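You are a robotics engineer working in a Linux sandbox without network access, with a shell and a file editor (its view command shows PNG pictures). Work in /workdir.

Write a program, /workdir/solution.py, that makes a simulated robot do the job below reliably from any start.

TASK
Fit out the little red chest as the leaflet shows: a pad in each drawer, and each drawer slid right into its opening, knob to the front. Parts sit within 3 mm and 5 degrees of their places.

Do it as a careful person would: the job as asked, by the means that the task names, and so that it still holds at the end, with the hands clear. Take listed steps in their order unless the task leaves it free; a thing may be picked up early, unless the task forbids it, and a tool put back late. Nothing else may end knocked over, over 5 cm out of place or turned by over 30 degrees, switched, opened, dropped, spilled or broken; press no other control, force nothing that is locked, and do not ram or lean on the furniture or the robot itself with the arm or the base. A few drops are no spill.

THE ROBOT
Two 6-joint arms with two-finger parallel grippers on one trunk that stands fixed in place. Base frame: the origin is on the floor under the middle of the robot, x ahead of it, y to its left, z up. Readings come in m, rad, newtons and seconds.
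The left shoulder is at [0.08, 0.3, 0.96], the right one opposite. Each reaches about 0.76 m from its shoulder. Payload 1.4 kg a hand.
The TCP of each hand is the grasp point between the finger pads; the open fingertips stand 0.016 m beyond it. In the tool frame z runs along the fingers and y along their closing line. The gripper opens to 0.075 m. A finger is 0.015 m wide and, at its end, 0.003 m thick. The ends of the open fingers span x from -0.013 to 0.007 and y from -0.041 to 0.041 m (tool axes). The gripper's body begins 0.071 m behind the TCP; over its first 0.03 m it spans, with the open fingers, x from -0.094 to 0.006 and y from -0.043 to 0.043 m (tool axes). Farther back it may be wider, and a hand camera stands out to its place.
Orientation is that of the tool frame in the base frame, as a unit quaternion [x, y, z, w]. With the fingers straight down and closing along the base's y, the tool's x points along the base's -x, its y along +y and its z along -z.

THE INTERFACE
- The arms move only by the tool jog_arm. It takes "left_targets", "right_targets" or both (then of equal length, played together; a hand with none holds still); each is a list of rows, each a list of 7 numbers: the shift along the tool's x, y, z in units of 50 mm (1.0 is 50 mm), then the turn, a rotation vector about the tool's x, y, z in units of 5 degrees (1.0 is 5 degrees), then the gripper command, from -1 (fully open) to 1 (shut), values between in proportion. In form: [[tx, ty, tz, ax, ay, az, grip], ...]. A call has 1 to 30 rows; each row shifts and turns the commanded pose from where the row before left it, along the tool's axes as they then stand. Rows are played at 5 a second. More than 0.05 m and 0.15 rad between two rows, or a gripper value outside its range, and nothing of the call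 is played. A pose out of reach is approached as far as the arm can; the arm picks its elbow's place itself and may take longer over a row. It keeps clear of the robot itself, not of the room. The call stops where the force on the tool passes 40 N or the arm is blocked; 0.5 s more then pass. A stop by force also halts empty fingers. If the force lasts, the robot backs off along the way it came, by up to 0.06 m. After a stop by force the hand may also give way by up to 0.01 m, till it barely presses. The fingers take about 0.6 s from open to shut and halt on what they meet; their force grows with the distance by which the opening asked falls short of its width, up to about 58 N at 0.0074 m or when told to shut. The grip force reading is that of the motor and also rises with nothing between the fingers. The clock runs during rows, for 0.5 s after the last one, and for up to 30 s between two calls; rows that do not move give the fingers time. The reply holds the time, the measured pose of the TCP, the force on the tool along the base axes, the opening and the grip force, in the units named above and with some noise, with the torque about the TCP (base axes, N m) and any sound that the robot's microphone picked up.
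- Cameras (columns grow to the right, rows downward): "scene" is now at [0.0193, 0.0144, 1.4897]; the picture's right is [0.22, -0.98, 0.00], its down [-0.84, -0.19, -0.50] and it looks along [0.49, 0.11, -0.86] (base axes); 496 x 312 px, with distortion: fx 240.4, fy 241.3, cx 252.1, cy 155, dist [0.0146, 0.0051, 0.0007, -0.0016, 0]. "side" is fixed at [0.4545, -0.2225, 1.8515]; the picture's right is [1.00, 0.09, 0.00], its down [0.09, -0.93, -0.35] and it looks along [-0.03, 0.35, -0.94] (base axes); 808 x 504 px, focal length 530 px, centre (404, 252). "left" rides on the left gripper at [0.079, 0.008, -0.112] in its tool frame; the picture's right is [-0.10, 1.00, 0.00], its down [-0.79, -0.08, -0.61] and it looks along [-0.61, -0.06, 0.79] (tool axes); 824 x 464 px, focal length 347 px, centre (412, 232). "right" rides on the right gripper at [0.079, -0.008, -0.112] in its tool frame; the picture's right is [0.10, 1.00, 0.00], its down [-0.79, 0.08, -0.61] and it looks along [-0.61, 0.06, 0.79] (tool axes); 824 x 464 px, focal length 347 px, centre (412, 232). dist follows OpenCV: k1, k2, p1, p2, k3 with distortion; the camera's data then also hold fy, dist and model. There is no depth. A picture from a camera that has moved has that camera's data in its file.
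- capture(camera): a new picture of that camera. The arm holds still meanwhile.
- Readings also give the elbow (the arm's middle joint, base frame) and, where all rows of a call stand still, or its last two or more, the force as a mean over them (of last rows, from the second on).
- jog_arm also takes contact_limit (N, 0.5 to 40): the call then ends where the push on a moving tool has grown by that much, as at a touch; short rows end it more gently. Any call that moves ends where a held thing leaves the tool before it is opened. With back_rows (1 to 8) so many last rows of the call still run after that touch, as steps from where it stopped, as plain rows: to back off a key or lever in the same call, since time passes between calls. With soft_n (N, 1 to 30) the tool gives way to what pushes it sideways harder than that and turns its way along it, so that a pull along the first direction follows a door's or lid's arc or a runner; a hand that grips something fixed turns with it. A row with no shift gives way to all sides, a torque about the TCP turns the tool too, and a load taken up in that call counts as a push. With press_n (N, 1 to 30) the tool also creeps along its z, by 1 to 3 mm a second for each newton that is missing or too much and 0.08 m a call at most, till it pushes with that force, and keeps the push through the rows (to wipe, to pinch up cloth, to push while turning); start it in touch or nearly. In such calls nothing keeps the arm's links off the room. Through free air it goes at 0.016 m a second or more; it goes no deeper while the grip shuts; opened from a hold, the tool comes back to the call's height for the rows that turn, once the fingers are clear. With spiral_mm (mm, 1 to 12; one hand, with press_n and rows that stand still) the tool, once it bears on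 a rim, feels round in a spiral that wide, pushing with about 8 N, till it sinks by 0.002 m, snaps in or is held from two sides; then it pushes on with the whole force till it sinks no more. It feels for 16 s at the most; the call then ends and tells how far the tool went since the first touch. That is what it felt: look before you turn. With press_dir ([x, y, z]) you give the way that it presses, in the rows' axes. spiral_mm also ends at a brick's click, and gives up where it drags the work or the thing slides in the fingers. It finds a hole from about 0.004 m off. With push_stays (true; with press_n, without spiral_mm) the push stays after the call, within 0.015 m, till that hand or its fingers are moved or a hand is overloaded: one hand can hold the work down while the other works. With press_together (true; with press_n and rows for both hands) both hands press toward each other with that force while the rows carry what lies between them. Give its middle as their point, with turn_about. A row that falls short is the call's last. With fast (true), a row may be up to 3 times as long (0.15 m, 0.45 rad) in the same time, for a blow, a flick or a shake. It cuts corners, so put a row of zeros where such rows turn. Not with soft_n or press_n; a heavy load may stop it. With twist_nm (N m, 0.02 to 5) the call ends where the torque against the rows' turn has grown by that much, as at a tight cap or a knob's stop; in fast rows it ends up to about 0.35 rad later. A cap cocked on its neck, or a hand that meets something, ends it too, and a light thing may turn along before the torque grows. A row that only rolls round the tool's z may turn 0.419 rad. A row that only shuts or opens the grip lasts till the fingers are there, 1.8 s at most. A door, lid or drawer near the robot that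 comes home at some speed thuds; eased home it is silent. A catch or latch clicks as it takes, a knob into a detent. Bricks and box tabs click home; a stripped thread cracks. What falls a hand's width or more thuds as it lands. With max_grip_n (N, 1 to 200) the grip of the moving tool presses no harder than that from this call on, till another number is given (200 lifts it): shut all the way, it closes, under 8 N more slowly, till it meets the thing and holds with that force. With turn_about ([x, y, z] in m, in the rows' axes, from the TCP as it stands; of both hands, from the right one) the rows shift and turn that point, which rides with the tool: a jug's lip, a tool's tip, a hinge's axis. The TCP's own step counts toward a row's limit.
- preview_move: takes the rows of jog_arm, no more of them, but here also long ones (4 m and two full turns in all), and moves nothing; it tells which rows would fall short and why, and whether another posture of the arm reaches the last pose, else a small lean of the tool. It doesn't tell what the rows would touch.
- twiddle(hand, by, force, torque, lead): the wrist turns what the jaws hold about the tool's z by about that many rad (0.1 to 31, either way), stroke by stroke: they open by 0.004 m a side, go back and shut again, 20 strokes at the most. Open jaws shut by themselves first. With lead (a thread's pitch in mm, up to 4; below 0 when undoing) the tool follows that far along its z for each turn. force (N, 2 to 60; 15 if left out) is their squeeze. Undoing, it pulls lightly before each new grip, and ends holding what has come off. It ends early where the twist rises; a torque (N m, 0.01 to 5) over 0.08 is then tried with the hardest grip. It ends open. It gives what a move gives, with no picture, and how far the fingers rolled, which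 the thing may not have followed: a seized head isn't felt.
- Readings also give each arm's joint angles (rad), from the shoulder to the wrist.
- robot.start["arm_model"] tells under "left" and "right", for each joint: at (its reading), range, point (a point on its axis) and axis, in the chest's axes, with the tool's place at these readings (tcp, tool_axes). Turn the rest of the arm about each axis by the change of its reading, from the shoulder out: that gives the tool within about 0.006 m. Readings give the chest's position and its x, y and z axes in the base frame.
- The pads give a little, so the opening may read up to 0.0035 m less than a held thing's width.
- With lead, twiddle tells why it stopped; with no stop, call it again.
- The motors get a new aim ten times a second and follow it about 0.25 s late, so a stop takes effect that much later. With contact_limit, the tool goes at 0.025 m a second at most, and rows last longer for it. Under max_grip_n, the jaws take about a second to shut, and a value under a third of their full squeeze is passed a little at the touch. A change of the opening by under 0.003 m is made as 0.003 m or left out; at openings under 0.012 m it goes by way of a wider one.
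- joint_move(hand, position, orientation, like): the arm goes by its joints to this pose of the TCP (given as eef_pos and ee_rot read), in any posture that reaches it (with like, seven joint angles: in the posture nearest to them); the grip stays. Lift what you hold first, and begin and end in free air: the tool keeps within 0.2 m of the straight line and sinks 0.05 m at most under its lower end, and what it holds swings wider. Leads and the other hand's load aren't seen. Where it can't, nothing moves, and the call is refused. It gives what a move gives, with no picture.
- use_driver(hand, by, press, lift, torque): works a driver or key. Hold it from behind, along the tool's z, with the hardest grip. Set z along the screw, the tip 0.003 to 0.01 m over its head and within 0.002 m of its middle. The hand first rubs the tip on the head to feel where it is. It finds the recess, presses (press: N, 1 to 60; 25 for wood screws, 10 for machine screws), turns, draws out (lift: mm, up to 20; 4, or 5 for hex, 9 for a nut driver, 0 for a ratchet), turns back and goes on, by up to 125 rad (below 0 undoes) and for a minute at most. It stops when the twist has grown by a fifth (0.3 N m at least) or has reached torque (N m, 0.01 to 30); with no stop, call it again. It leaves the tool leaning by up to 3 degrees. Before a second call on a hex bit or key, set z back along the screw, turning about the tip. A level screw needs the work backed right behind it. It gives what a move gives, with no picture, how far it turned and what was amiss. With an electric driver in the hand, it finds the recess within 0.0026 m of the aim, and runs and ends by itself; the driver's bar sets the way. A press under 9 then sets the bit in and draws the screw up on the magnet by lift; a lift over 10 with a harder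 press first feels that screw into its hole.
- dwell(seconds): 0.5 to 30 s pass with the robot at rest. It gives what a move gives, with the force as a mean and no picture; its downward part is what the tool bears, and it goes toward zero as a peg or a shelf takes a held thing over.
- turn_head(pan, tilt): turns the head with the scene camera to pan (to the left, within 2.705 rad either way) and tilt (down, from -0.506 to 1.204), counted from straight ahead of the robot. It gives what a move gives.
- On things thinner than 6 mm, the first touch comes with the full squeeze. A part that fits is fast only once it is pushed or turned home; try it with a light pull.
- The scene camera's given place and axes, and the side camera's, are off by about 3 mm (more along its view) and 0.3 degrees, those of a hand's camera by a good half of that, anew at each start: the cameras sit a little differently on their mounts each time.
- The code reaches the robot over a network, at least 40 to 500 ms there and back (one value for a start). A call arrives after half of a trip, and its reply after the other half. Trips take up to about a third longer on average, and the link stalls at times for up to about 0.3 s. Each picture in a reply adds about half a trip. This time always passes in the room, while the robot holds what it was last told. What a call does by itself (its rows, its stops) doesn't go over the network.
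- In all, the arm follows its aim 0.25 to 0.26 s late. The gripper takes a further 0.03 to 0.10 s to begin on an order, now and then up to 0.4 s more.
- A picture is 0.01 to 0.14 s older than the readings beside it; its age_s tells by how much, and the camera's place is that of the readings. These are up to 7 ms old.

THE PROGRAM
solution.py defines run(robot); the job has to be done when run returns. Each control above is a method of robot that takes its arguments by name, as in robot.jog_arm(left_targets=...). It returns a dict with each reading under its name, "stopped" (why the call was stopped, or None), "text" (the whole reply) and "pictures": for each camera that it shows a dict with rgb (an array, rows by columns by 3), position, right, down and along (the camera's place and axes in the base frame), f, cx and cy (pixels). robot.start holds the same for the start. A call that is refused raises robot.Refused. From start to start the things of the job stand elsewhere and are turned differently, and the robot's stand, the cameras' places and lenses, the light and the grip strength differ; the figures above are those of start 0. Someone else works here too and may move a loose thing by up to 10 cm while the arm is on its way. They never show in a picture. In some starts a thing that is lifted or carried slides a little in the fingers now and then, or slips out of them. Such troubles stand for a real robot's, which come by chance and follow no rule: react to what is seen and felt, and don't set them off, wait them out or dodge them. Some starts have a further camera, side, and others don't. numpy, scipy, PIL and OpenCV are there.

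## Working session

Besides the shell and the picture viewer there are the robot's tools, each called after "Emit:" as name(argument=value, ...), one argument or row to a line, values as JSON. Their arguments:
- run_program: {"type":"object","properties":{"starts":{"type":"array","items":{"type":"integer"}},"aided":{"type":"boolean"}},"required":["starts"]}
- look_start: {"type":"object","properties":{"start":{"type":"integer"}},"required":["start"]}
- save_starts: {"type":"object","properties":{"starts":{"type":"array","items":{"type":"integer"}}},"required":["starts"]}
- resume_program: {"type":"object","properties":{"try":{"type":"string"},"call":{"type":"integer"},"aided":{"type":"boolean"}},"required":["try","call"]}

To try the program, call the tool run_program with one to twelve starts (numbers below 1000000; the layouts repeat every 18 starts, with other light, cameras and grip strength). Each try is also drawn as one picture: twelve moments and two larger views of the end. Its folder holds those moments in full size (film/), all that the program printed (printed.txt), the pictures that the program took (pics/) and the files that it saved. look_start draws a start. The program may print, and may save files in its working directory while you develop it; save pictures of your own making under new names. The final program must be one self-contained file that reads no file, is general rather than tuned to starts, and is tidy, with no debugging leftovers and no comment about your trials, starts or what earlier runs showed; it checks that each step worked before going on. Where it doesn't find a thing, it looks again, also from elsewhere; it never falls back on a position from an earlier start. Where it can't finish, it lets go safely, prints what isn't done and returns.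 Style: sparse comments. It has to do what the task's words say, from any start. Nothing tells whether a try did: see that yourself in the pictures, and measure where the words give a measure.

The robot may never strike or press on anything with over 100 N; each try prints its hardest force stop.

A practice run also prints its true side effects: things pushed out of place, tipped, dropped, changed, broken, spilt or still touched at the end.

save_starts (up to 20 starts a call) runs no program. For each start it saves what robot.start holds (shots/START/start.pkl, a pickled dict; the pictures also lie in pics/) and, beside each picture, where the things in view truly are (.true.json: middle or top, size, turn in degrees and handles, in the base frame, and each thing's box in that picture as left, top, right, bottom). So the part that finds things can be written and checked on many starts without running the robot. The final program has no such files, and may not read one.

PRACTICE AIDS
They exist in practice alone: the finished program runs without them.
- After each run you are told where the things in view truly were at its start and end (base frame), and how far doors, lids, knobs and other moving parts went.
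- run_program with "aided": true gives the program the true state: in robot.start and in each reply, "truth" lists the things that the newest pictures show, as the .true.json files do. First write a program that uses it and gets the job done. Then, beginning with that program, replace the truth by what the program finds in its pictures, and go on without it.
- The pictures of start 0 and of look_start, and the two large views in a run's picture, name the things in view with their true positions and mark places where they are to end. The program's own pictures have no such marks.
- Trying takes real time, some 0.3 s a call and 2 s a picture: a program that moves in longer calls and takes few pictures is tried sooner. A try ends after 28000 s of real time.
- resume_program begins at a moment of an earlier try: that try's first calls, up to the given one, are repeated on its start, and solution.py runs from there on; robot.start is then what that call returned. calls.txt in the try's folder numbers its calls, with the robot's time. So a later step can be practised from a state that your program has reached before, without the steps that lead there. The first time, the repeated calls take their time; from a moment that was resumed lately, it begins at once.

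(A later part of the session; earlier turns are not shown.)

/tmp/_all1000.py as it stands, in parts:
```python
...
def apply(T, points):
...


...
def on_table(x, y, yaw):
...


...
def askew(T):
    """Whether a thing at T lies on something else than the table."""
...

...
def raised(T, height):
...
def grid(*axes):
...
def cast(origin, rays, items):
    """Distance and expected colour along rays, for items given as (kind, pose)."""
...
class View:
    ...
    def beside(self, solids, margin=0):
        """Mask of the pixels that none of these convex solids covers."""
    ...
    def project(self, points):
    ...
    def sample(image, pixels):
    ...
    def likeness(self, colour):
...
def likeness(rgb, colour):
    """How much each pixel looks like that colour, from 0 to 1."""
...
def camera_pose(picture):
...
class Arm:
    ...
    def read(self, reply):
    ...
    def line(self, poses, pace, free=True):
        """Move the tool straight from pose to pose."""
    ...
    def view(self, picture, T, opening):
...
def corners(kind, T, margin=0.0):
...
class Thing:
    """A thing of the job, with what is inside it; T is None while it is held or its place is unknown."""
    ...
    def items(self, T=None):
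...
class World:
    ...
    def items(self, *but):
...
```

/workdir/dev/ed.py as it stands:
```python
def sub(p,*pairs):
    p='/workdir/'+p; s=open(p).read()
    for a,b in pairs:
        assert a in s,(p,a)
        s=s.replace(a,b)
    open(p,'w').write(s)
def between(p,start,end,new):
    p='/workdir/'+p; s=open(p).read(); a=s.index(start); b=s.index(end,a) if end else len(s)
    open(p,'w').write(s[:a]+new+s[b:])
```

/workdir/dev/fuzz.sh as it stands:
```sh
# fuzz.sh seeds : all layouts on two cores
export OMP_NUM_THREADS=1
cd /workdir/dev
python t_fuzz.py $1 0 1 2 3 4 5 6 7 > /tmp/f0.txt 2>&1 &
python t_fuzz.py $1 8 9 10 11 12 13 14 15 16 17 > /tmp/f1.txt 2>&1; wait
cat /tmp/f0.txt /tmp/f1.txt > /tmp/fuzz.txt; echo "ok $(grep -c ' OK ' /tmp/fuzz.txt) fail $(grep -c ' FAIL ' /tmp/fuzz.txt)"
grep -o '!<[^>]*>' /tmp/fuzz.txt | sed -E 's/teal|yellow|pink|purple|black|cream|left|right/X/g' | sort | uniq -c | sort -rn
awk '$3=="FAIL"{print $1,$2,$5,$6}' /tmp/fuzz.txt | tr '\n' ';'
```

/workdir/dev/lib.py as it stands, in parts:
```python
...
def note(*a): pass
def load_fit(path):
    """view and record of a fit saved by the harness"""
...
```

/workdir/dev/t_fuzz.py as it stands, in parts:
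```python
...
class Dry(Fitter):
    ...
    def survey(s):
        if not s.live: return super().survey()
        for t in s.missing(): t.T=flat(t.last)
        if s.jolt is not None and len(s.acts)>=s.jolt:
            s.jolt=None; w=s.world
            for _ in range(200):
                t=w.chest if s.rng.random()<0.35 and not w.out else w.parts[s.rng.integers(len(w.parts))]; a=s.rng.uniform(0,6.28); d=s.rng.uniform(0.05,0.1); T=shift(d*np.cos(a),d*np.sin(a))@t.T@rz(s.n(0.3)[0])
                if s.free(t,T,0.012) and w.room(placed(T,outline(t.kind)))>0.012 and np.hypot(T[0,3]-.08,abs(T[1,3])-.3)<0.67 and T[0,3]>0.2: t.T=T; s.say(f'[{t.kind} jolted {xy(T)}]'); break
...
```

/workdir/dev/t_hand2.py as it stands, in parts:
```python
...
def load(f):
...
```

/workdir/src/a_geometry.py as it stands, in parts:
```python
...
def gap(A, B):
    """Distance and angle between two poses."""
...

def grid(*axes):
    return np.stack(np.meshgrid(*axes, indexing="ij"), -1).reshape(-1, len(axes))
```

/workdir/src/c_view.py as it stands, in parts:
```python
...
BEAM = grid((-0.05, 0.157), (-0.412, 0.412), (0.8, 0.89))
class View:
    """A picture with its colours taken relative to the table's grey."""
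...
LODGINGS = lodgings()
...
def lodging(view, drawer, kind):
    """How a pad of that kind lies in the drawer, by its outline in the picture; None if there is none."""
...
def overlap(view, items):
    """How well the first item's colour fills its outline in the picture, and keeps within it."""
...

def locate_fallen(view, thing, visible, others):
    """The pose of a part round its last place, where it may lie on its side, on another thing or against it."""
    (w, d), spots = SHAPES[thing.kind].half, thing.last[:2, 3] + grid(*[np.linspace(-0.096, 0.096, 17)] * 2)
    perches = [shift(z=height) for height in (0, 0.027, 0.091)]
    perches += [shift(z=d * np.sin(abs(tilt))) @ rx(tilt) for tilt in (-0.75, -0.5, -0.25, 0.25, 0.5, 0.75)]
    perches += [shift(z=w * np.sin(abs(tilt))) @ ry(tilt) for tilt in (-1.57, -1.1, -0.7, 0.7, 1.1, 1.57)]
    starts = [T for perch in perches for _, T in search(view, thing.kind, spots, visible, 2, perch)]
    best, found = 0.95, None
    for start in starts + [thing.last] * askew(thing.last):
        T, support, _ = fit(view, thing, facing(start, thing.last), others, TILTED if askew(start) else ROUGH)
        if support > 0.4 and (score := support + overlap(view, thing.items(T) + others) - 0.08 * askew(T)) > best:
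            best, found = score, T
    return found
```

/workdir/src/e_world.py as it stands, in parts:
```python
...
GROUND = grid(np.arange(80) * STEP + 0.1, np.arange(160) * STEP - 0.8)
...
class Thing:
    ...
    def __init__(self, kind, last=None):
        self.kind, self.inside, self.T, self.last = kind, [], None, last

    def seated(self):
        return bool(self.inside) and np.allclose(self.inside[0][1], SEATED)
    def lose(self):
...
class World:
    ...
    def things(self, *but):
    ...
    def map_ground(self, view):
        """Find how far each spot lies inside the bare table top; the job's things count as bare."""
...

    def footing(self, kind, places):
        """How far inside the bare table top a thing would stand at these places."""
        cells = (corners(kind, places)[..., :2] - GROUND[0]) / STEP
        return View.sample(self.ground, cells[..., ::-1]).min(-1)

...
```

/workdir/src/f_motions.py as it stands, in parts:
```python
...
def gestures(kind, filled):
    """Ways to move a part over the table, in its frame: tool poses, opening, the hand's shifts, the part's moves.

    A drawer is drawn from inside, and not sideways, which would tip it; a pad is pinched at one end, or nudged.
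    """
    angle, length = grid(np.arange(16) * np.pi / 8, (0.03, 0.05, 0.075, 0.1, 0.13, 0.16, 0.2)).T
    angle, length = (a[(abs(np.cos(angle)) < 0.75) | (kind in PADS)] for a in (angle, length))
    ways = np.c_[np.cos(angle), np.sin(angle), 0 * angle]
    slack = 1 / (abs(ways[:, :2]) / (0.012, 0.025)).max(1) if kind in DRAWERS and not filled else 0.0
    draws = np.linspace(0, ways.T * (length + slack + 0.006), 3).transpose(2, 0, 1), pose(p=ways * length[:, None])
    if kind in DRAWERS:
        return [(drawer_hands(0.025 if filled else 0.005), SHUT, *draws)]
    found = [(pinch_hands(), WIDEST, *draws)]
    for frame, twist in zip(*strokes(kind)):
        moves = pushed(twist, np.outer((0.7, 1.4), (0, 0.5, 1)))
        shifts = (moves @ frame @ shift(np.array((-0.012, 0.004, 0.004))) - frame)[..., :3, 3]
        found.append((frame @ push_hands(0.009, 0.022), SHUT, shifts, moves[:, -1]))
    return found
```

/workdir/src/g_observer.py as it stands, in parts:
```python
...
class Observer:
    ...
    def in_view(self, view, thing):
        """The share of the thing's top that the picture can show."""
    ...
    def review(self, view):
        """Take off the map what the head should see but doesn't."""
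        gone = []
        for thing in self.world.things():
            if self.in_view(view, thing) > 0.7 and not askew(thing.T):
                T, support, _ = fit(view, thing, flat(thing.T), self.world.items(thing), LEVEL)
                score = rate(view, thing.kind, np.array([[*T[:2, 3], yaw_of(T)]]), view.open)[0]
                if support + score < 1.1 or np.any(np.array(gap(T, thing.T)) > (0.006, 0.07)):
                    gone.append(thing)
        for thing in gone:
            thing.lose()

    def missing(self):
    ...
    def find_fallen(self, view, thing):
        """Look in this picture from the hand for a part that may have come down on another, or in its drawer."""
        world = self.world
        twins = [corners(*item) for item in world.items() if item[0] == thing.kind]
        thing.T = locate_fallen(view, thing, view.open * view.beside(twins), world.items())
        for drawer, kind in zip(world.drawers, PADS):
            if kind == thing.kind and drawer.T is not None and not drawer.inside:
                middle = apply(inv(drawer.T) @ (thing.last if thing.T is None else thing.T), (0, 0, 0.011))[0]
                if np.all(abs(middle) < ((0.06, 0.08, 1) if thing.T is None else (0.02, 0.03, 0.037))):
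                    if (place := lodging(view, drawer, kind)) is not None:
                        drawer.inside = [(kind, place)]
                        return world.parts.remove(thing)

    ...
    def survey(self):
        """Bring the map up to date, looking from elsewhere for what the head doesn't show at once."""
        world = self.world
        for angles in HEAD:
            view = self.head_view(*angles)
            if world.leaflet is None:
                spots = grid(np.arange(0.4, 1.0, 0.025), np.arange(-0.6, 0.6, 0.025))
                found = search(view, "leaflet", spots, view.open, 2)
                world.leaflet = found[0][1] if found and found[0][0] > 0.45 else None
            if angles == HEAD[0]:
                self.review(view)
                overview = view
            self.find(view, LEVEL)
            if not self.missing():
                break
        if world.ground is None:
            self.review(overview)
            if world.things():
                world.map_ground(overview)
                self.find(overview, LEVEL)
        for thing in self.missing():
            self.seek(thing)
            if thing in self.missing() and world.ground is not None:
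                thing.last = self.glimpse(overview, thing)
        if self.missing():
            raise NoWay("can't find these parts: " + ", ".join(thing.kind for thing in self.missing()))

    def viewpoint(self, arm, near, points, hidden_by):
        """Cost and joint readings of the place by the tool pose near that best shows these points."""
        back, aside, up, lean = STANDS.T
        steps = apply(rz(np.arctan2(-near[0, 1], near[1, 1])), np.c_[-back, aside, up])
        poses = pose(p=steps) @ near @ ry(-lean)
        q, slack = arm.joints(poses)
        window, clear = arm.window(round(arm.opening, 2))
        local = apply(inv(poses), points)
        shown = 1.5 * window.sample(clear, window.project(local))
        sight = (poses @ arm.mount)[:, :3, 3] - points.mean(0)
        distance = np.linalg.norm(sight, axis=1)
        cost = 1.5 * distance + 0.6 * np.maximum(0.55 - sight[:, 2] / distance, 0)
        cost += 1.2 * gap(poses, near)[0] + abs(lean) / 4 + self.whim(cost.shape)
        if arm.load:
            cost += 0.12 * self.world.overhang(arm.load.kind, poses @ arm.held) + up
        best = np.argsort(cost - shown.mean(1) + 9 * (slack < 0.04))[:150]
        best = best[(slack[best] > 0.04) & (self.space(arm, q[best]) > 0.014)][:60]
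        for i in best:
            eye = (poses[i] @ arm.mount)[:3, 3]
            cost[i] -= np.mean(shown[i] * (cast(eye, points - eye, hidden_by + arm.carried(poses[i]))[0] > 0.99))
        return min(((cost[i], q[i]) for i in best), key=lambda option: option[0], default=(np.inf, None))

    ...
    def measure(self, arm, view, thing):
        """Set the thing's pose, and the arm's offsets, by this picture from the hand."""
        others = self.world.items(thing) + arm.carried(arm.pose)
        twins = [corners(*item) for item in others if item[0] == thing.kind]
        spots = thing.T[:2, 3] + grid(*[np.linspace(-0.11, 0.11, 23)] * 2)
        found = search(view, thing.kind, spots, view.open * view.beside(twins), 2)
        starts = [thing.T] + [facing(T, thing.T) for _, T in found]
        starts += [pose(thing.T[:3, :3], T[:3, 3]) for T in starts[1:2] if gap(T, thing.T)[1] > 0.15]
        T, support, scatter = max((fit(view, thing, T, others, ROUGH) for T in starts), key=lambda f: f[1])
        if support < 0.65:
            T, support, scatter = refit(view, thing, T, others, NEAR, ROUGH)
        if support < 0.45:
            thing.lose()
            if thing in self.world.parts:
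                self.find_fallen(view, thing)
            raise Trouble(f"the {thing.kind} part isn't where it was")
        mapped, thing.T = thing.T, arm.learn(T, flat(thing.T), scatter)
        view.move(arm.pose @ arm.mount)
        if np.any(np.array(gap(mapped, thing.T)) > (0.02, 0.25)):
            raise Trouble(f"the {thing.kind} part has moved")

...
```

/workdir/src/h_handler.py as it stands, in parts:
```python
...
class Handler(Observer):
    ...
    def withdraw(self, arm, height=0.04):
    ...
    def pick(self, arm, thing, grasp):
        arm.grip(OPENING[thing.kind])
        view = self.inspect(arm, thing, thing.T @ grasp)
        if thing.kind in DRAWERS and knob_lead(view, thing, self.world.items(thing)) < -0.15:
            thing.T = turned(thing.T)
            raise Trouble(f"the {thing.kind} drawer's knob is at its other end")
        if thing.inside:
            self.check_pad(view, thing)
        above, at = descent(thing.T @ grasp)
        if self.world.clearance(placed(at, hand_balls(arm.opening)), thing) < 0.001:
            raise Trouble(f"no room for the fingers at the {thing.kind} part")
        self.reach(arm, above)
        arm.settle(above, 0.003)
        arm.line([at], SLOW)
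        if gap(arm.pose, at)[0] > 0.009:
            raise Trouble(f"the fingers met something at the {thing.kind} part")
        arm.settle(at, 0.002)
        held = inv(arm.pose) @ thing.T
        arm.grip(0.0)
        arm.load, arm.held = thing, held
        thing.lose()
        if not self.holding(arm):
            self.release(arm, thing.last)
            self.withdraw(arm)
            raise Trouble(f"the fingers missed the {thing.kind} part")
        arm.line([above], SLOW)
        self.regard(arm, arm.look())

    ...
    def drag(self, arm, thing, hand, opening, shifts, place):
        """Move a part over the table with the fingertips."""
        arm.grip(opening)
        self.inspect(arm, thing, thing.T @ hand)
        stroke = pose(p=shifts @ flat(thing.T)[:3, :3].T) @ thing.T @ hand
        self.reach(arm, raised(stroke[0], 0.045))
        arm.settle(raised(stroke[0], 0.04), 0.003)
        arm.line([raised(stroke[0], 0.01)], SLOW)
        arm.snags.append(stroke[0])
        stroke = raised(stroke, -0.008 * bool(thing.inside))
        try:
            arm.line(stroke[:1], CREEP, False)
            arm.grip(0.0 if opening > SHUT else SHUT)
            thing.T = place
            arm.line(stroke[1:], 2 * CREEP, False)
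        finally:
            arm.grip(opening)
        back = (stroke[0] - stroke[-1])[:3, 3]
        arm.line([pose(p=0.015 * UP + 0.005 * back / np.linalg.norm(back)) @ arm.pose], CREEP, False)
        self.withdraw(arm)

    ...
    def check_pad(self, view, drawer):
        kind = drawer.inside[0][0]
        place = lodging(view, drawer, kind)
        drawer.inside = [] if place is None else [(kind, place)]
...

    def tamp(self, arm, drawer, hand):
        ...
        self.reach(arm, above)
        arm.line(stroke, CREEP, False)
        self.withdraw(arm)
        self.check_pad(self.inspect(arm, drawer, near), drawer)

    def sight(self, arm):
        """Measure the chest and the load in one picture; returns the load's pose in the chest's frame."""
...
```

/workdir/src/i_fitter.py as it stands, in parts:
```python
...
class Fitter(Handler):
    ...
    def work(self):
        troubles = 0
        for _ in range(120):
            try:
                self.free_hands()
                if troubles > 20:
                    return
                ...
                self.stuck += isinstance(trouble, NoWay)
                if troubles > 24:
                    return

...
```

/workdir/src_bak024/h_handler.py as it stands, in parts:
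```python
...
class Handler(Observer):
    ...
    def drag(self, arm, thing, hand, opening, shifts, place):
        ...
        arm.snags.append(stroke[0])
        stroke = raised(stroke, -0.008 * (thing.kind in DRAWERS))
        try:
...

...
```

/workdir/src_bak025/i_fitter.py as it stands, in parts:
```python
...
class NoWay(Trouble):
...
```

View /workdir/dev/a.png

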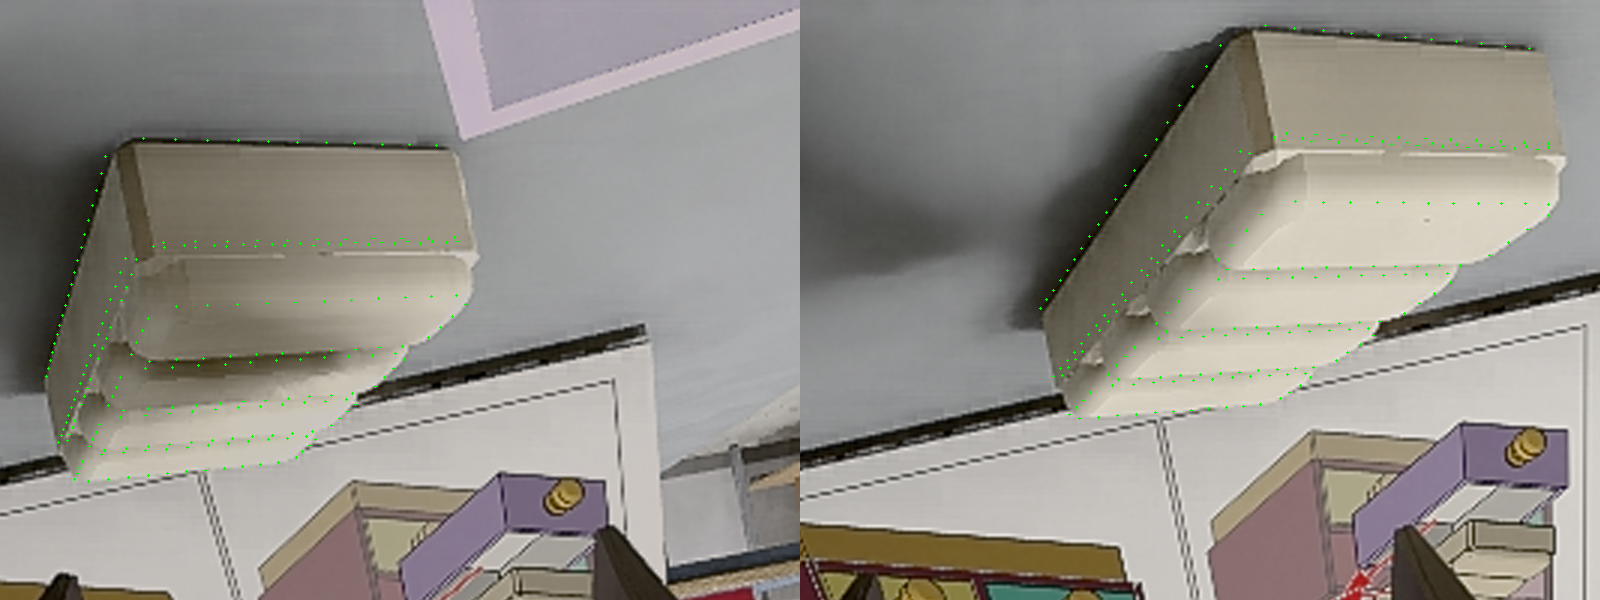

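```bash
cd /workdir/dev; cat t_lodge.py; grep -h "    lodging" ../runs/02*/log.txt | awk '{d=$4-$2; b=(d<-0.1)?"<-0.1":(d<0)?"<0":(d<0.06)?"<0.06":(d<0.15)?"<0.15":">0.15"; c[b]++} END{for(k in c) print k,c[k]}'; grep -c " tamp " ../runs/0[12]*/log.txt | grep -v ":0"
```

```text
from lib import *
import lib,collections
out=collections.defaultdict(list); cur=[]
lib.note=lambda *a: cur.append(a)
for f in sorted(glob.glob('/workdir/runs/02[24]_*/f*.pkl')):
    k=f.split('_')[-1][:-4]
    if k not in DRAWERS: continue
    d=pickle.load(open(f,'rb'))
    if d['spread']!=ROUGH or d['result'][1]<0.5 or not d['truth'] or d['result'][0][2,3]>0.75: continue
    T=d['result'][0]; pads=[t for t in d['truth'] if 'pad' in t['name'] and np.hypot(*(np.array(t['centre'][:2])-T[:2,3]))<0.025 and t['centre'][2]<0.78]
    state='empty' if not pads else 'seated' if max(p['centre'][2] for p in pads)<0.7555 else 'lodged'
    v,d=load_fit(f); t=Thing(k); t.T=T; cur.clear(); r=lodging(v,t,PADS[DRAWERS.index(k)])
    s0=float(cur[0][0].split()[1]); s1=float(cur[0][2])
    out[k,state].append((s0,s1-s0,f[14:]))
for k,r in sorted(out.items()):
    a=np.array([x[:2] for x in r]); print(k,len(r),'s0',np.percentile(a[:,0],[0,5,50,95,100]),'lead',np.percentile(a[:,1],[0,5,50,95,100]))
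pickle.dump(dict(out),open('lodge.pkl','wb'))
<0.15 31
<0.06 222
>0.15 17
<0 301
<-0.1 7
../runs/020_start1/log.txt:1
../runs/024_start12/log.txt:19
../runs/024_start7/log.txt:1
../runs/025_start118/log.txt:1
../runs/026_start113/log.txt:1
../runs/027_start205/log.txt:21
```

```bash
cd /workdir/dev; cat > t_lodge.py <<'EOF'
from lib import *
import lib,collections
def terms(view,drawer,kind,others):
    spots = grid(np.arange(-0.06, 0.06, 0.002), np.arange(-0.09, 0.09, 0.002), [0.03])
    rays = apply(drawer.T, spots) - view.origin
    pixels = view.project(rays + view.origin)
    seen = view.sample(view.open, pixels)
    walls = cast(view.origin, rays, [(drawer.kind, drawer.T)])[0]
    masked=seen*np.maximum(walls<np.inf,view.sample(view.beside([corners(*i,0.006) for i in others]),pixels))
    covered = [(abs(spots[:, :2]) < (0.0245, 0.0415)).all(1)]
    covered += [cast(view.origin, rays, [(kind, T)])[0] < walls for T in drawer.T @ LODGINGS[1:]]
    C=np.array(covered); pad=view.sample(view.likeness(kind), pixels); rim=view.sample(view.likeness(drawer.kind),pixels)
    n=covered[0]@seen+1
    return np.array([C@(seen*(pad-0.45)),C@(masked*(pad-0.45)),C@(masked*rim),C@(masked*rim*(walls<np.inf))])/n
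out=[]
for f in sorted(glob.glob('/workdir/runs/02[0-9]_*/f*.pkl'))[int(sys.argv[1])::2]:
    k=f.split('_')[-1][:-4]
    if k not in DRAWERS: continue
    d=pickle.load(open(f,'rb'))
    if d['spread']!=ROUGH or d['result'][1]<0.45 or not d['truth'] or d['result'][0][2,3]>0.75: continue
    T=d['result'][0]; pads=[t for t in d['truth'] if 'pad' in t['name'] and np.hypot(*(np.array(t['centre'][:2])-T[:2,3]))<0.025 and t['centre'][2]<0.78]
    if not pads: continue
    state='seated' if max(p['centre'][2] for p in pads)<0.7555 else 'lodged'
    try: v,d=load_fit(f)
    except Exception: continue
    t=Thing(k); t.T=T
    out.append((k,state,terms(v,t,PADS[DRAWERS.index(k)],d['others']),f[14:],pads[0]['centre'][2],pads[0]['tilt']))
pickle.dump(out,open(f'lodge{sys.argv[1]}.pkl','wb'))
EOF
export OMP_NUM_THREADS=1; time (python t_lodge.py 0 & python t_lodge.py 1; wait)
python - <<'EOF'
import pickle,numpy as np
np.set_printoptions(precision=2,suppress=True,linewidth=180)
rows=pickle.load(open('lodge0.pkl','rb'))+pickle.load(open('lodge1.pkl','rb'))
W=[(1,0,0,0),(0,1,0,0),(0,1,0,-1),(0,1,0,-2),(0,1,0,-4)]
def lead(t,w): s=np.array(w)@t; return s[1:].max()-s[0]
for w in W:
    for kinds in (('teal','yellow'),('pink','purple')):
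        a=[lead(r[2],w) for r in rows if r[1]=='seated' and r[0] in kinds]; print(w,kinds[0],len(a),'seated',np.percentile(a,[50,95,99,100]))
for r in rows:
    if r[1]=='lodged': print(r[3],'z %.0f tilt %.0f'%(r[4]*1000-740,r[5]),np.array([lead(r[2],w) for w in W]))
print()
for r in rows:
    if r[1]=='seated' and lead(r[2],W[3])>0.02: print(r[3],'z %.0f tilt %.0f'%(r[4]*1000-740,r[5]),np.array([lead(r[2],w) for w in W]))
EOF
```

```text
(1, 0, 0, 0) teal 330 seated [-0.01  0.09  0.12  0.13]
(1, 0, 0, 0) pink 228 seated [-0.01  0.01  0.07  0.11]
(0, 1, 0, 0) teal 330 seated [-0.01  0.01  0.03  0.03]
(0, 1, 0, 0) pink 228 seated [-0.01  0.01  0.07  0.11]
(0, 1, 0, -1) teal 330 seated [-0.04 -0.    0.01  0.02]
(0, 1, 0, -1) pink 228 seated [-0.05 -0.01  0.03  0.07]
(0, 1, 0, -2) teal 330 seated [-0.08 -0.02  0.01  0.05]
(0, 1, 0, -2) pink 228 seated [-0.09 -0.03 -0.01  0.03]
(0, 1, 0, -4) teal 330 seated [-0.14 -0.03  0.03  0.11]
(0, 1, 0, -4) pink 228 seated [-0.16 -0.07 -0.06 -0.03]
020_start1/f0253_yellow.pkl z 30 tilt 25 [0.43 0.13 0.17 0.2  0.27]
024_start12/f0357_pink.pkl z 27 tilt 20 [0.09 0.09 0.07 0.05 0.02]
024_start12/f0507_purple.pkl z 26 tilt 19 [0.31 0.31 0.31 0.31 0.31]
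024_start12/f0524_purple.pkl z 26 tilt 19 [0.16 0.16 0.15 0.14 0.12]
024_start12/f0541_purple.pkl z 26 tilt 19 [0.15 0.15 0.14 0.13 0.11]
024_start12/f0563_purple.pkl z 26 tilt 19 [0.15 0.15 0.14 0.13 0.11]
024_start12/f0586_purple.pkl z 26 tilt 19 [0.15 0.15 0.14 0.13 0.11]
024_start12/f0608_purple.pkl z 26 tilt 19 [0.17 0.17 0.16 0.15 0.13]
024_start12/f0625_purple.pkl z 26 tilt 19 [0.16 0.16 0.15 0.14 0.11]
024_start12/f0641_purple.pkl z 26 tilt 19 [0.16 0.16 0.15 0.14 0.12]
024_start12/f0657_purple.pkl z 26 tilt 19 [0.16 0.16 0.15 0.14 0.12]
024_start12/f0673_purple.pkl z 26 tilt 19 [0.15 0.15 0.14 0.13 0.11]
024_start12/f0694_purple.pkl z 26 tilt 19 [0.15 0.15 0.14 0.13 0.1 ]
024_start12/f0711_purple.pkl z 26 tilt 19 [0.15 0.15 0.14 0.13 0.12]
024_start12/f0727_purple.pkl z 26 tilt 19 [0.15 0.15 0.15 0.14 0.12]
024_start12/f0743_purple.pkl z 26 tilt 19 [0.15 0.15 0.14 0.13 0.1 ]
024_start12/f0769_purple.pkl z 26 tilt 19 [0.15 0.15 0.14 0.12 0.1 ]
024_start12/f0786_purple.pkl z 26 tilt 19 [0.16 0.16 0.15 0.14 0.12]
024_start12/f0802_purple.pkl z 26 tilt 19 [0.14 0.14 0.13 0.12 0.1 ]
024_start12/f0819_purple.pkl z 26 tilt 19 [0.14 0.14 0.13 0.12 0.09]
024_start12/f0835_purple.pkl z 26 tilt 19 [0.16 0.16 0.15 0.14 0.11]
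024_start7/f0459_pink.pkl z 36 tilt 0 [0.02 0.02 0.02 0.02 0.01]
020_start1/f0260_yellow.pkl z 30 tilt 25 [0.21 0.21 0.22 0.23 0.24]
024_start12/f0348_pink.pkl z 27 tilt 20 [0.36 0.36 0.35 0.35 0.35]
024_start12/f0515_purple.pkl z 26 tilt 19 [0.04 0.04 0.03 0.03 0.01]
024_start12/f0533_purple.pkl z 26 tilt 19 [0.04 0.04 0.04 0.03 0.01]
024_start12/f0553_purple.pkl z 26 tilt 19 [0.02 0.02 0.02 0.01 0.01]
024_start12/f0576_purple.pkl z 26 tilt 19 [0.05 0.05 0.04 0.03 0.02]
024_start12/f0599_purple.pkl z 26 tilt 19 [0.04 0.04 0.04 0.03 0.01]
024_start12/f0616_purple.pkl z 26 tilt 19 [0.05 0.05 0.04 0.03 0.02]
024_start12/f0633_purple.pkl z 26 tilt 19 [0.05 0.05 0.04 0.03 0.02]
024_start12/f0649_purple.pkl z 26 tilt 19 [0.05 0.05 0.04 0.04 0.02]
024_start12/f0665_purple.pkl z 26 tilt 19 [0.05 0.05 0.04 0.04 0.02]
024_start12/f0681_purple.pkl z 26 tilt 19 [0.05 0.05 0.04 0.03 0.02]
024_start12/f0703_purple.pkl z 26 tilt 19 [0.05 0.05 0.04 0.04 0.02]
024_start12/f0719_purple.pkl z 26 tilt 19 [0.05 0.05 0.04 0.03 0.02]
024_start12/f0735_purple.pkl z 26 tilt 19 [0.05 0.05 0.04 0.03 0.02]
024_start12/f0756_purple.pkl z 26 tilt 19 [0.05 0.05 0.04 0.04 0.02]
024_start12/f0778_purple.pkl z 26 tilt 19 [0.04 0.04 0.03 0.02 0.01]
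024_start12/f0794_purple.pkl z 26 tilt 19 [0.05 0.05 0.04 0.03 0.02]
024_start12/f0811_purple.pkl z 26 tilt 19 [0.04 0.04 0.04 0.03 0.01]
024_start12/f0827_purple.pkl z 26 tilt 19 [0.04 0.04 0.03 0.02 0.01]
024_start7/f0448_pink.pkl z 36 tilt 0 [0.27 0.27 0.25 0.23 0.23]

025_start118/f0584_purple.pkl z 14 tilt 0 [ 0.11  0.11  0.07  0.03 -0.06]
025_start120/f0345_yellow.pkl z 14 tilt 0 [-0.02 -0.02  0.01  0.04  0.11]
024_start3/f0335_yellow.pkl z 14 tilt 0 [0.01 0.01 0.02 0.03 0.04]
027_start199/f0378_yellow.pkl z 14 tilt 0 [-0.01 -0.01  0.02  0.05  0.11]
real	1m30.952s
user	2m53.408s
sys	0m1.498s
```

```bash
cd /workdir; cp -r src src_bak027; cd dev; python - <<'EOF'
from ed import *
between('src/c_view.py','def lodging(view, drawer, kind):','def overlap(','''def lodging(view, drawer, kind, others):
    """How a pad of that kind lies in the drawer, by its outline in the picture; None if there is none."""
    spots = grid(np.arange(-0.06, 0.06, 0.002), np.arange(-0.09, 0.09, 0.002), [0.03])
    rays = apply(drawer.T, spots) - view.origin
    pixels = view.project(rays + view.origin)
    walls = cast(view.origin, rays, [(drawer.kind, drawer.T)])[0]
    masks = view.open, view.beside([corners(*item, 0.006) for item in others])
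    seen, alone, pad, rim = (view.sample(image, pixels) for image in (*masks, *map(view.likeness, (kind, drawer.kind))))
    evidence = seen * np.where(walls < np.inf, pad - 0.45 - 1.5 * rim, alone * (pad - 0.45))
    covered = [(abs(spots[:, :2]) < (0.0245, 0.0415)).all(1)]
    covered += [cast(view.origin, rays, [(kind, T)])[0] < walls for T in drawer.T @ LODGINGS[1:]]
    scores = np.array(covered) @ evidence / (covered[0] @ seen + 1)
    note('    lodging %.2f' % scores[0], scores[1:].argmax() + 1, '%.2f' % scores[1:].max(), 'seen %.2f' % (covered[0] @ seen / covered[0].sum()))
    scores[0] += 0.05
    return LODGINGS[scores.argmax()] if scores.max() > -0.1 else None


''')
EOF
python - <<'EOF'
import pickle,numpy as np
np.set_printoptions(precision=2,suppress=True,linewidth=180)
rows=pickle.load(open('/workdir/dev/lodge0.pkl','rb'))+pickle.load(open('/workdir/dev/lodge1.pkl','rb'))
for k in ('teal','yellow','pink','purple'):
  for w in ((0,1,0,0),(0,1,0,-1.5)):
    s=np.array([np.array(w)@r[2] for r in rows if r[1]=='seated' and r[0]==k]); print(k,w,len(s),np.percentile(s[:,0],[0,1,5,50]),np.percentile(s[:,1:].max(1)-s[:,0],[50,95,99,100]))
import os
old=pickle.load(open('/workdir/dev/lodge.pkl','rb'))
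for k,r in old.items():
    if k[1]=='empty': a=np.array([x[:2] for x in r]); print(k,len(a),np.percentile(a[:,0],[0,50,95,100]),np.percentile(a.sum(1),[0,50,95,100]))
EOF
```

```text
teal (0, 1, 0, 0) 212 [-0.01  0.13  0.24  0.43] [-0.01  0.01  0.03  0.03]
teal (0, 1, 0, -1.5) 212 [-0.09  0.13  0.23  0.39] [-0.07 -0.02 -0.01  0.  ]
yellow (0, 1, 0, 0) 118 [-0.01  0.09  0.24  0.39] [-0.01  0.01  0.02  0.02]
yellow (0, 1, 0, -1.5) 118 [-0.15 -0.06  0.09  0.32] [-0.05 -0.    0.02  0.04]
pink (0, 1, 0, 0) 111 [0.15 0.22 0.24 0.32] [-0.01  0.01  0.02  0.02]
pink (0, 1, 0, -1.5) 111 [0.14 0.2  0.23 0.31] [-0.07 -0.03 -0.02 -0.02]
purple (0, 1, 0, 0) 117 [-0.03  0.    0.2   0.29] [-0.01  0.03  0.08  0.11]
purple (0, 1, 0, -1.5) 117 [-0.04 -0.    0.2   0.29] [-0.07 -0.02  0.01  0.05]
('teal', 'empty') 27 [-0.45 -0.44 -0.38 -0.27] [-0.4  -0.35 -0.    0.1 ]
('purple', 'empty') 23 [-0.45 -0.45 -0.45 -0.45] [-0.47 -0.37 -0.33 -0.33]
('yellow', 'empty') 29 [-0.45 -0.45 -0.41 -0.4 ] [-0.46 -0.32 -0.2  -0.16]
('pink', 'empty') 24 [-0.45 -0.45 -0.44 -0.25] [-0.41 -0.36 -0.3   0.1 ]
```

```bash
cd /workdir/dev; python - <<'EOF'
from ed import *
between('src/c_view.py','    masks = view.open, view.beside','    scores = np.array(covered)','''    pad, rim = (view.sample(view.likeness(colour), pixels) for colour in (kind, drawer.kind))
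    seen, alone = view.sample(view.open, pixels), view.sample(view.beside([corners(*i, 0.006) for i in others]), pixels)
    covered = [(abs(spots[:, :2]) < (0.0245, 0.0415)).all(1)]
    covered += [cast(view.origin, rays, [(kind, T)])[0] < walls for T in drawer.T @ LODGINGS[1:]]
    evidence = seen * np.where(walls < np.inf, pad - 0.45 - 1.5 * rim * ~covered[0], alone * (pad - 0.45))
''')
sub('src/c_view.py',('scores.max() > -0.1 else','scores.max() > -0.07 else'))
sub('src/e_world.py',
('''        self.kind, self.inside, self.T, self.last = kind, [], None, last
''','''        self.kind, self.inside, self.T, self.last = kind, [], None, last
        self.sighting, self.tamped = None, 0
'''),
('''    def footing(self, kind, places):''','''    def claim(self, thing):
        """Leave the hand room to work round a thing that stands at the edge of the bare table top."""
        self.bare[(np.linalg.norm(GROUND - thing.T[:2, 3], axis=1) < 0.09).reshape(self.bare.shape)] = 1

    def footing(self, kind, places):'''))
sub('src/g_observer.py',
('''            if self.in_view(view, thing) > 0.7 and not askew(thing.T):
''','''            if self.in_view(view, thing) > 0.7 and not askew(thing.T) and not undisturbed(view, thing):
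'''),
('lodging(view, drawer, kind)) is not None','lodging(view, drawer, kind, world.items(drawer, thing))) is not None'),
('''            raise NoWay("can't find these parts: " + ", ".join(thing.kind for thing in self.missing()))
''','''            raise NoWay("can't find these parts: " + ", ".join(thing.kind for thing in self.missing()))
        if world.ground is None:
            world.map_ground(overview)
        for thing in world.things():
            thing.sighting = overview, thing.T
            world.claim(thing)
'''),
('''        cost = 1.5 * distance + 0.6 * np.maximum(0.55 - sight[:, 2] / distance, 0)
''','''        cost = 1.5 * distance + (1 + min(self.setbacks, 3)) * np.maximum(0.55 - sight[:, 2] / distance, 0)
'''),
('''        if support < 0.45:
            thing.lose()
''','''        expected = np.all(np.array(gap(T, thing.T)) < (0.02, 0.15)) and overlap(view, thing.items(T) + others) > 0.4
        if support < (0.28 if expected else 0.45):
            thing.lose()
'''))
sub('src/c_view.py',('''def locate_fallen(''','''def undisturbed(view, thing):
    """Whether the thing's place looks as it did in the head's last picture of it there."""
    if thing.sighting is None or gap(thing.sighting[1], thing.T)[0] > 0.015:
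        return False
    points = apply(thing.T, SHAPES[thing.kind].edge)
    now, before = (picture.sample(picture.rgb, picture.project(points)) for picture in (view, thing.sighting[0]))
    return np.std(now - before) < 0.07


def locate_fallen('''))
sub('src/h_handler.py',
('''        if thing.inside:
            self.check_pad(view, thing)''','''        if thing.inside and thing.tamped < 4:
            self.check_pad(view, thing)'''),
('place = lodging(view, drawer, kind)','place = lodging(view, drawer, kind, self.world.items(drawer))'),
('''        arm.line(stroke, CREEP, False)
        self.withdraw(arm)
''','''        arm.line(stroke, CREEP, False)
        drawer.tamped += 1
        self.withdraw(arm)
'''),
('raised(stroke, -0.008 * bool(thing.inside))','raised(stroke, -0.008 * (thing.kind in DRAWERS))'))
sub('src/f_motions.py',('slack = 1 / (abs(ways[:, :2]) / (0.012, 0.025)).max(1)','slack = 1 / (abs(ways[:, :2]) / (0.008, 0.014)).max(1)'),
('A drawer is drawn from inside, and not sideways, which would tip it;','A drawer is drawn by its floor, and not sideways, which would tip it;'))
sub('src/i_fitter.py',('for _ in range(120):','for _ in range(200):'),('troubles > 20','troubles > 40'),('troubles > 24','troubles > 44'))
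EOF
cat > t_still.py <<'EOF'
from lib import *
import json
same,moved=[],[]
for folder in sorted(glob.glob('/workdir/runs/027_start*')):
    js=[j for j in sorted(glob.glob(folder+'/pics/*_scene.json'))[1:] if abs(json.load(open(j))['along'][1])<0.05 and json.load(open(j))['along'][0]<0.55][:2]
    vs=[]
    for j in js:
        d=json.load(open(j)); pic=dict(d,rgb=cv2.imread(j[:-4]+'png')[...,::-1]); vs.append(View(pic,camera_pose(pic),[BEAM],(0.45,0)))
    import re
    row=[];row2=[]
    for l in open(folder+'/log.txt').read().split('find_front')[0].split('\n'):
        m=re.match(r'    survey \d+ (\w+) None > \((-?\d+),(-?\d+),(-?\d+)\)',l)
        if m:
            T=on_table(int(m[2])/1000,int(m[3])/1000,np.radians(int(m[4]))); P=apply(T,SHAPES[m[1]].edge)
            f=lambda v,P: v.sample(v.rgb,v.project(P))
            row.append(np.std(f(vs[0],P)-f(vs[1],P))); row2.append(min(np.std(f(vs[0],P)-f(vs[1],P+s)) for s in ((0.006,0,0),(0,0.006,0))))
    print(folder[-3:],np.round(row,2),np.round(row2,2))
EOF
python t_still.py
```

```text
198 [0.01 0.03 0.03 0.03 0.02 0.02 0.02 0.02 0.02] [0.17 0.21 0.23 0.21 0.2  0.2  0.16 0.2  0.2 ]
199 [0.01 0.01 0.02 0.01 0.01 0.01 0.01 0.01 0.01] [0.14 0.17 0.21 0.23 0.14 0.16 0.21 0.25 0.21]
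201 [0.01 0.02 0.02 0.02 0.02 0.01 0.01 0.01 0.02] [0.25 0.32 0.21 0.33 0.15 0.2  0.22 0.17 0.23]
202 [0.02 0.02 0.02 0.03 0.02 0.01 0.02 0.02 0.02] [0.16 0.15 0.2  0.27 0.15 0.24 0.21 0.25 0.18]
203 [0.02 0.02 0.02 0.02 0.02 0.02 0.02 0.02 0.02] [0.17 0.21 0.19 0.21 0.11 0.2  0.13 0.2  0.15]
205 [0.01 0.01 0.01 0.02 0.01 0.01 0.01 0.01 0.01] [0.14 0.15 0.21 0.18 0.17 0.15 0.14 0.19 0.13]
206 [0.01 0.01 0.01 0.01 0.01 0.01 0.01 0.01 0.01] [0.16 0.16 0.25 0.2  0.2  0.2  0.18 0.22 0.23]
207 [0.01 0.01 0.02 0.02 0.01 0.02 0.01 0.02 0.01] [0.16 0.17 0.19 0.23 0.17 0.16 0.19 0.14 0.15]
208 [0.01 0.01 0.01 0.02 0.02 0.01 0.01 0.01 0.01] [0.16 0.17 0.22 0.23 0.26 0.13 0.16 0.19 0.21]
209 [0.01 0.01 0.01 0.01 0.02 0.01 0.01 0.01 0.01] [0.14 0.18 0.24 0.2  0.19 0.15 0.21 0.2  0.18]
210 [0.02 0.02 0.01 0.02 0.02 0.01 0.02 0.02 0.02] [0.21 0.21 0.22 0.21 0.18 0.22 0.2  0.27 0.2 ]
215 [0.01 0.01 0.01 0.01 0.01 0.01 0.01 0.01 0.01] [0.12 0.12 0.15 0.14 0.14 0.13 0.14 0.1  0.09]
```

```bash
cd /workdir/dev; python - <<'EOF'
from ed import *
sub('src/c_view.py',('if thing.sighting is None or gap(thing.sighting[1], thing.T)[0] > 0.015:','if thing.sighting is None or apart(thing.sighting[1], thing.T, 0.015, 0.15):'),('np.std(now - before) < 0.07','np.std(now - before) < 0.06'))
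sub('src/a_geometry.py',('''def grid(*axes):''','''def apart(A, B, distance, angle):
    return bool(np.any(np.array(gap(A, B)) > (distance, angle)))


def grid(*axes):'''))
sub('src/g_observer.py',('np.any(np.array(gap(T, thing.T)) > (0.006, 0.07))','apart(T, thing.T, 0.006, 0.07)'),
('np.all(np.array(gap(T, thing.T)) < (0.02, 0.15)) and','not apart(T, thing.T, 0.02, 0.15) and'),
('np.any(np.array(gap(mapped, thing.T)) > (0.02, 0.25))','apart(mapped, thing.T, 0.02, 0.25)'))
EOF
timeout 560 bash fuzz.sh 0; cat ../solution.py
```

```text
ok 18 fail 0
      4 !<missed>
import sys
sys.path.insert(0,'/workdir/dev')
from harness import run
```

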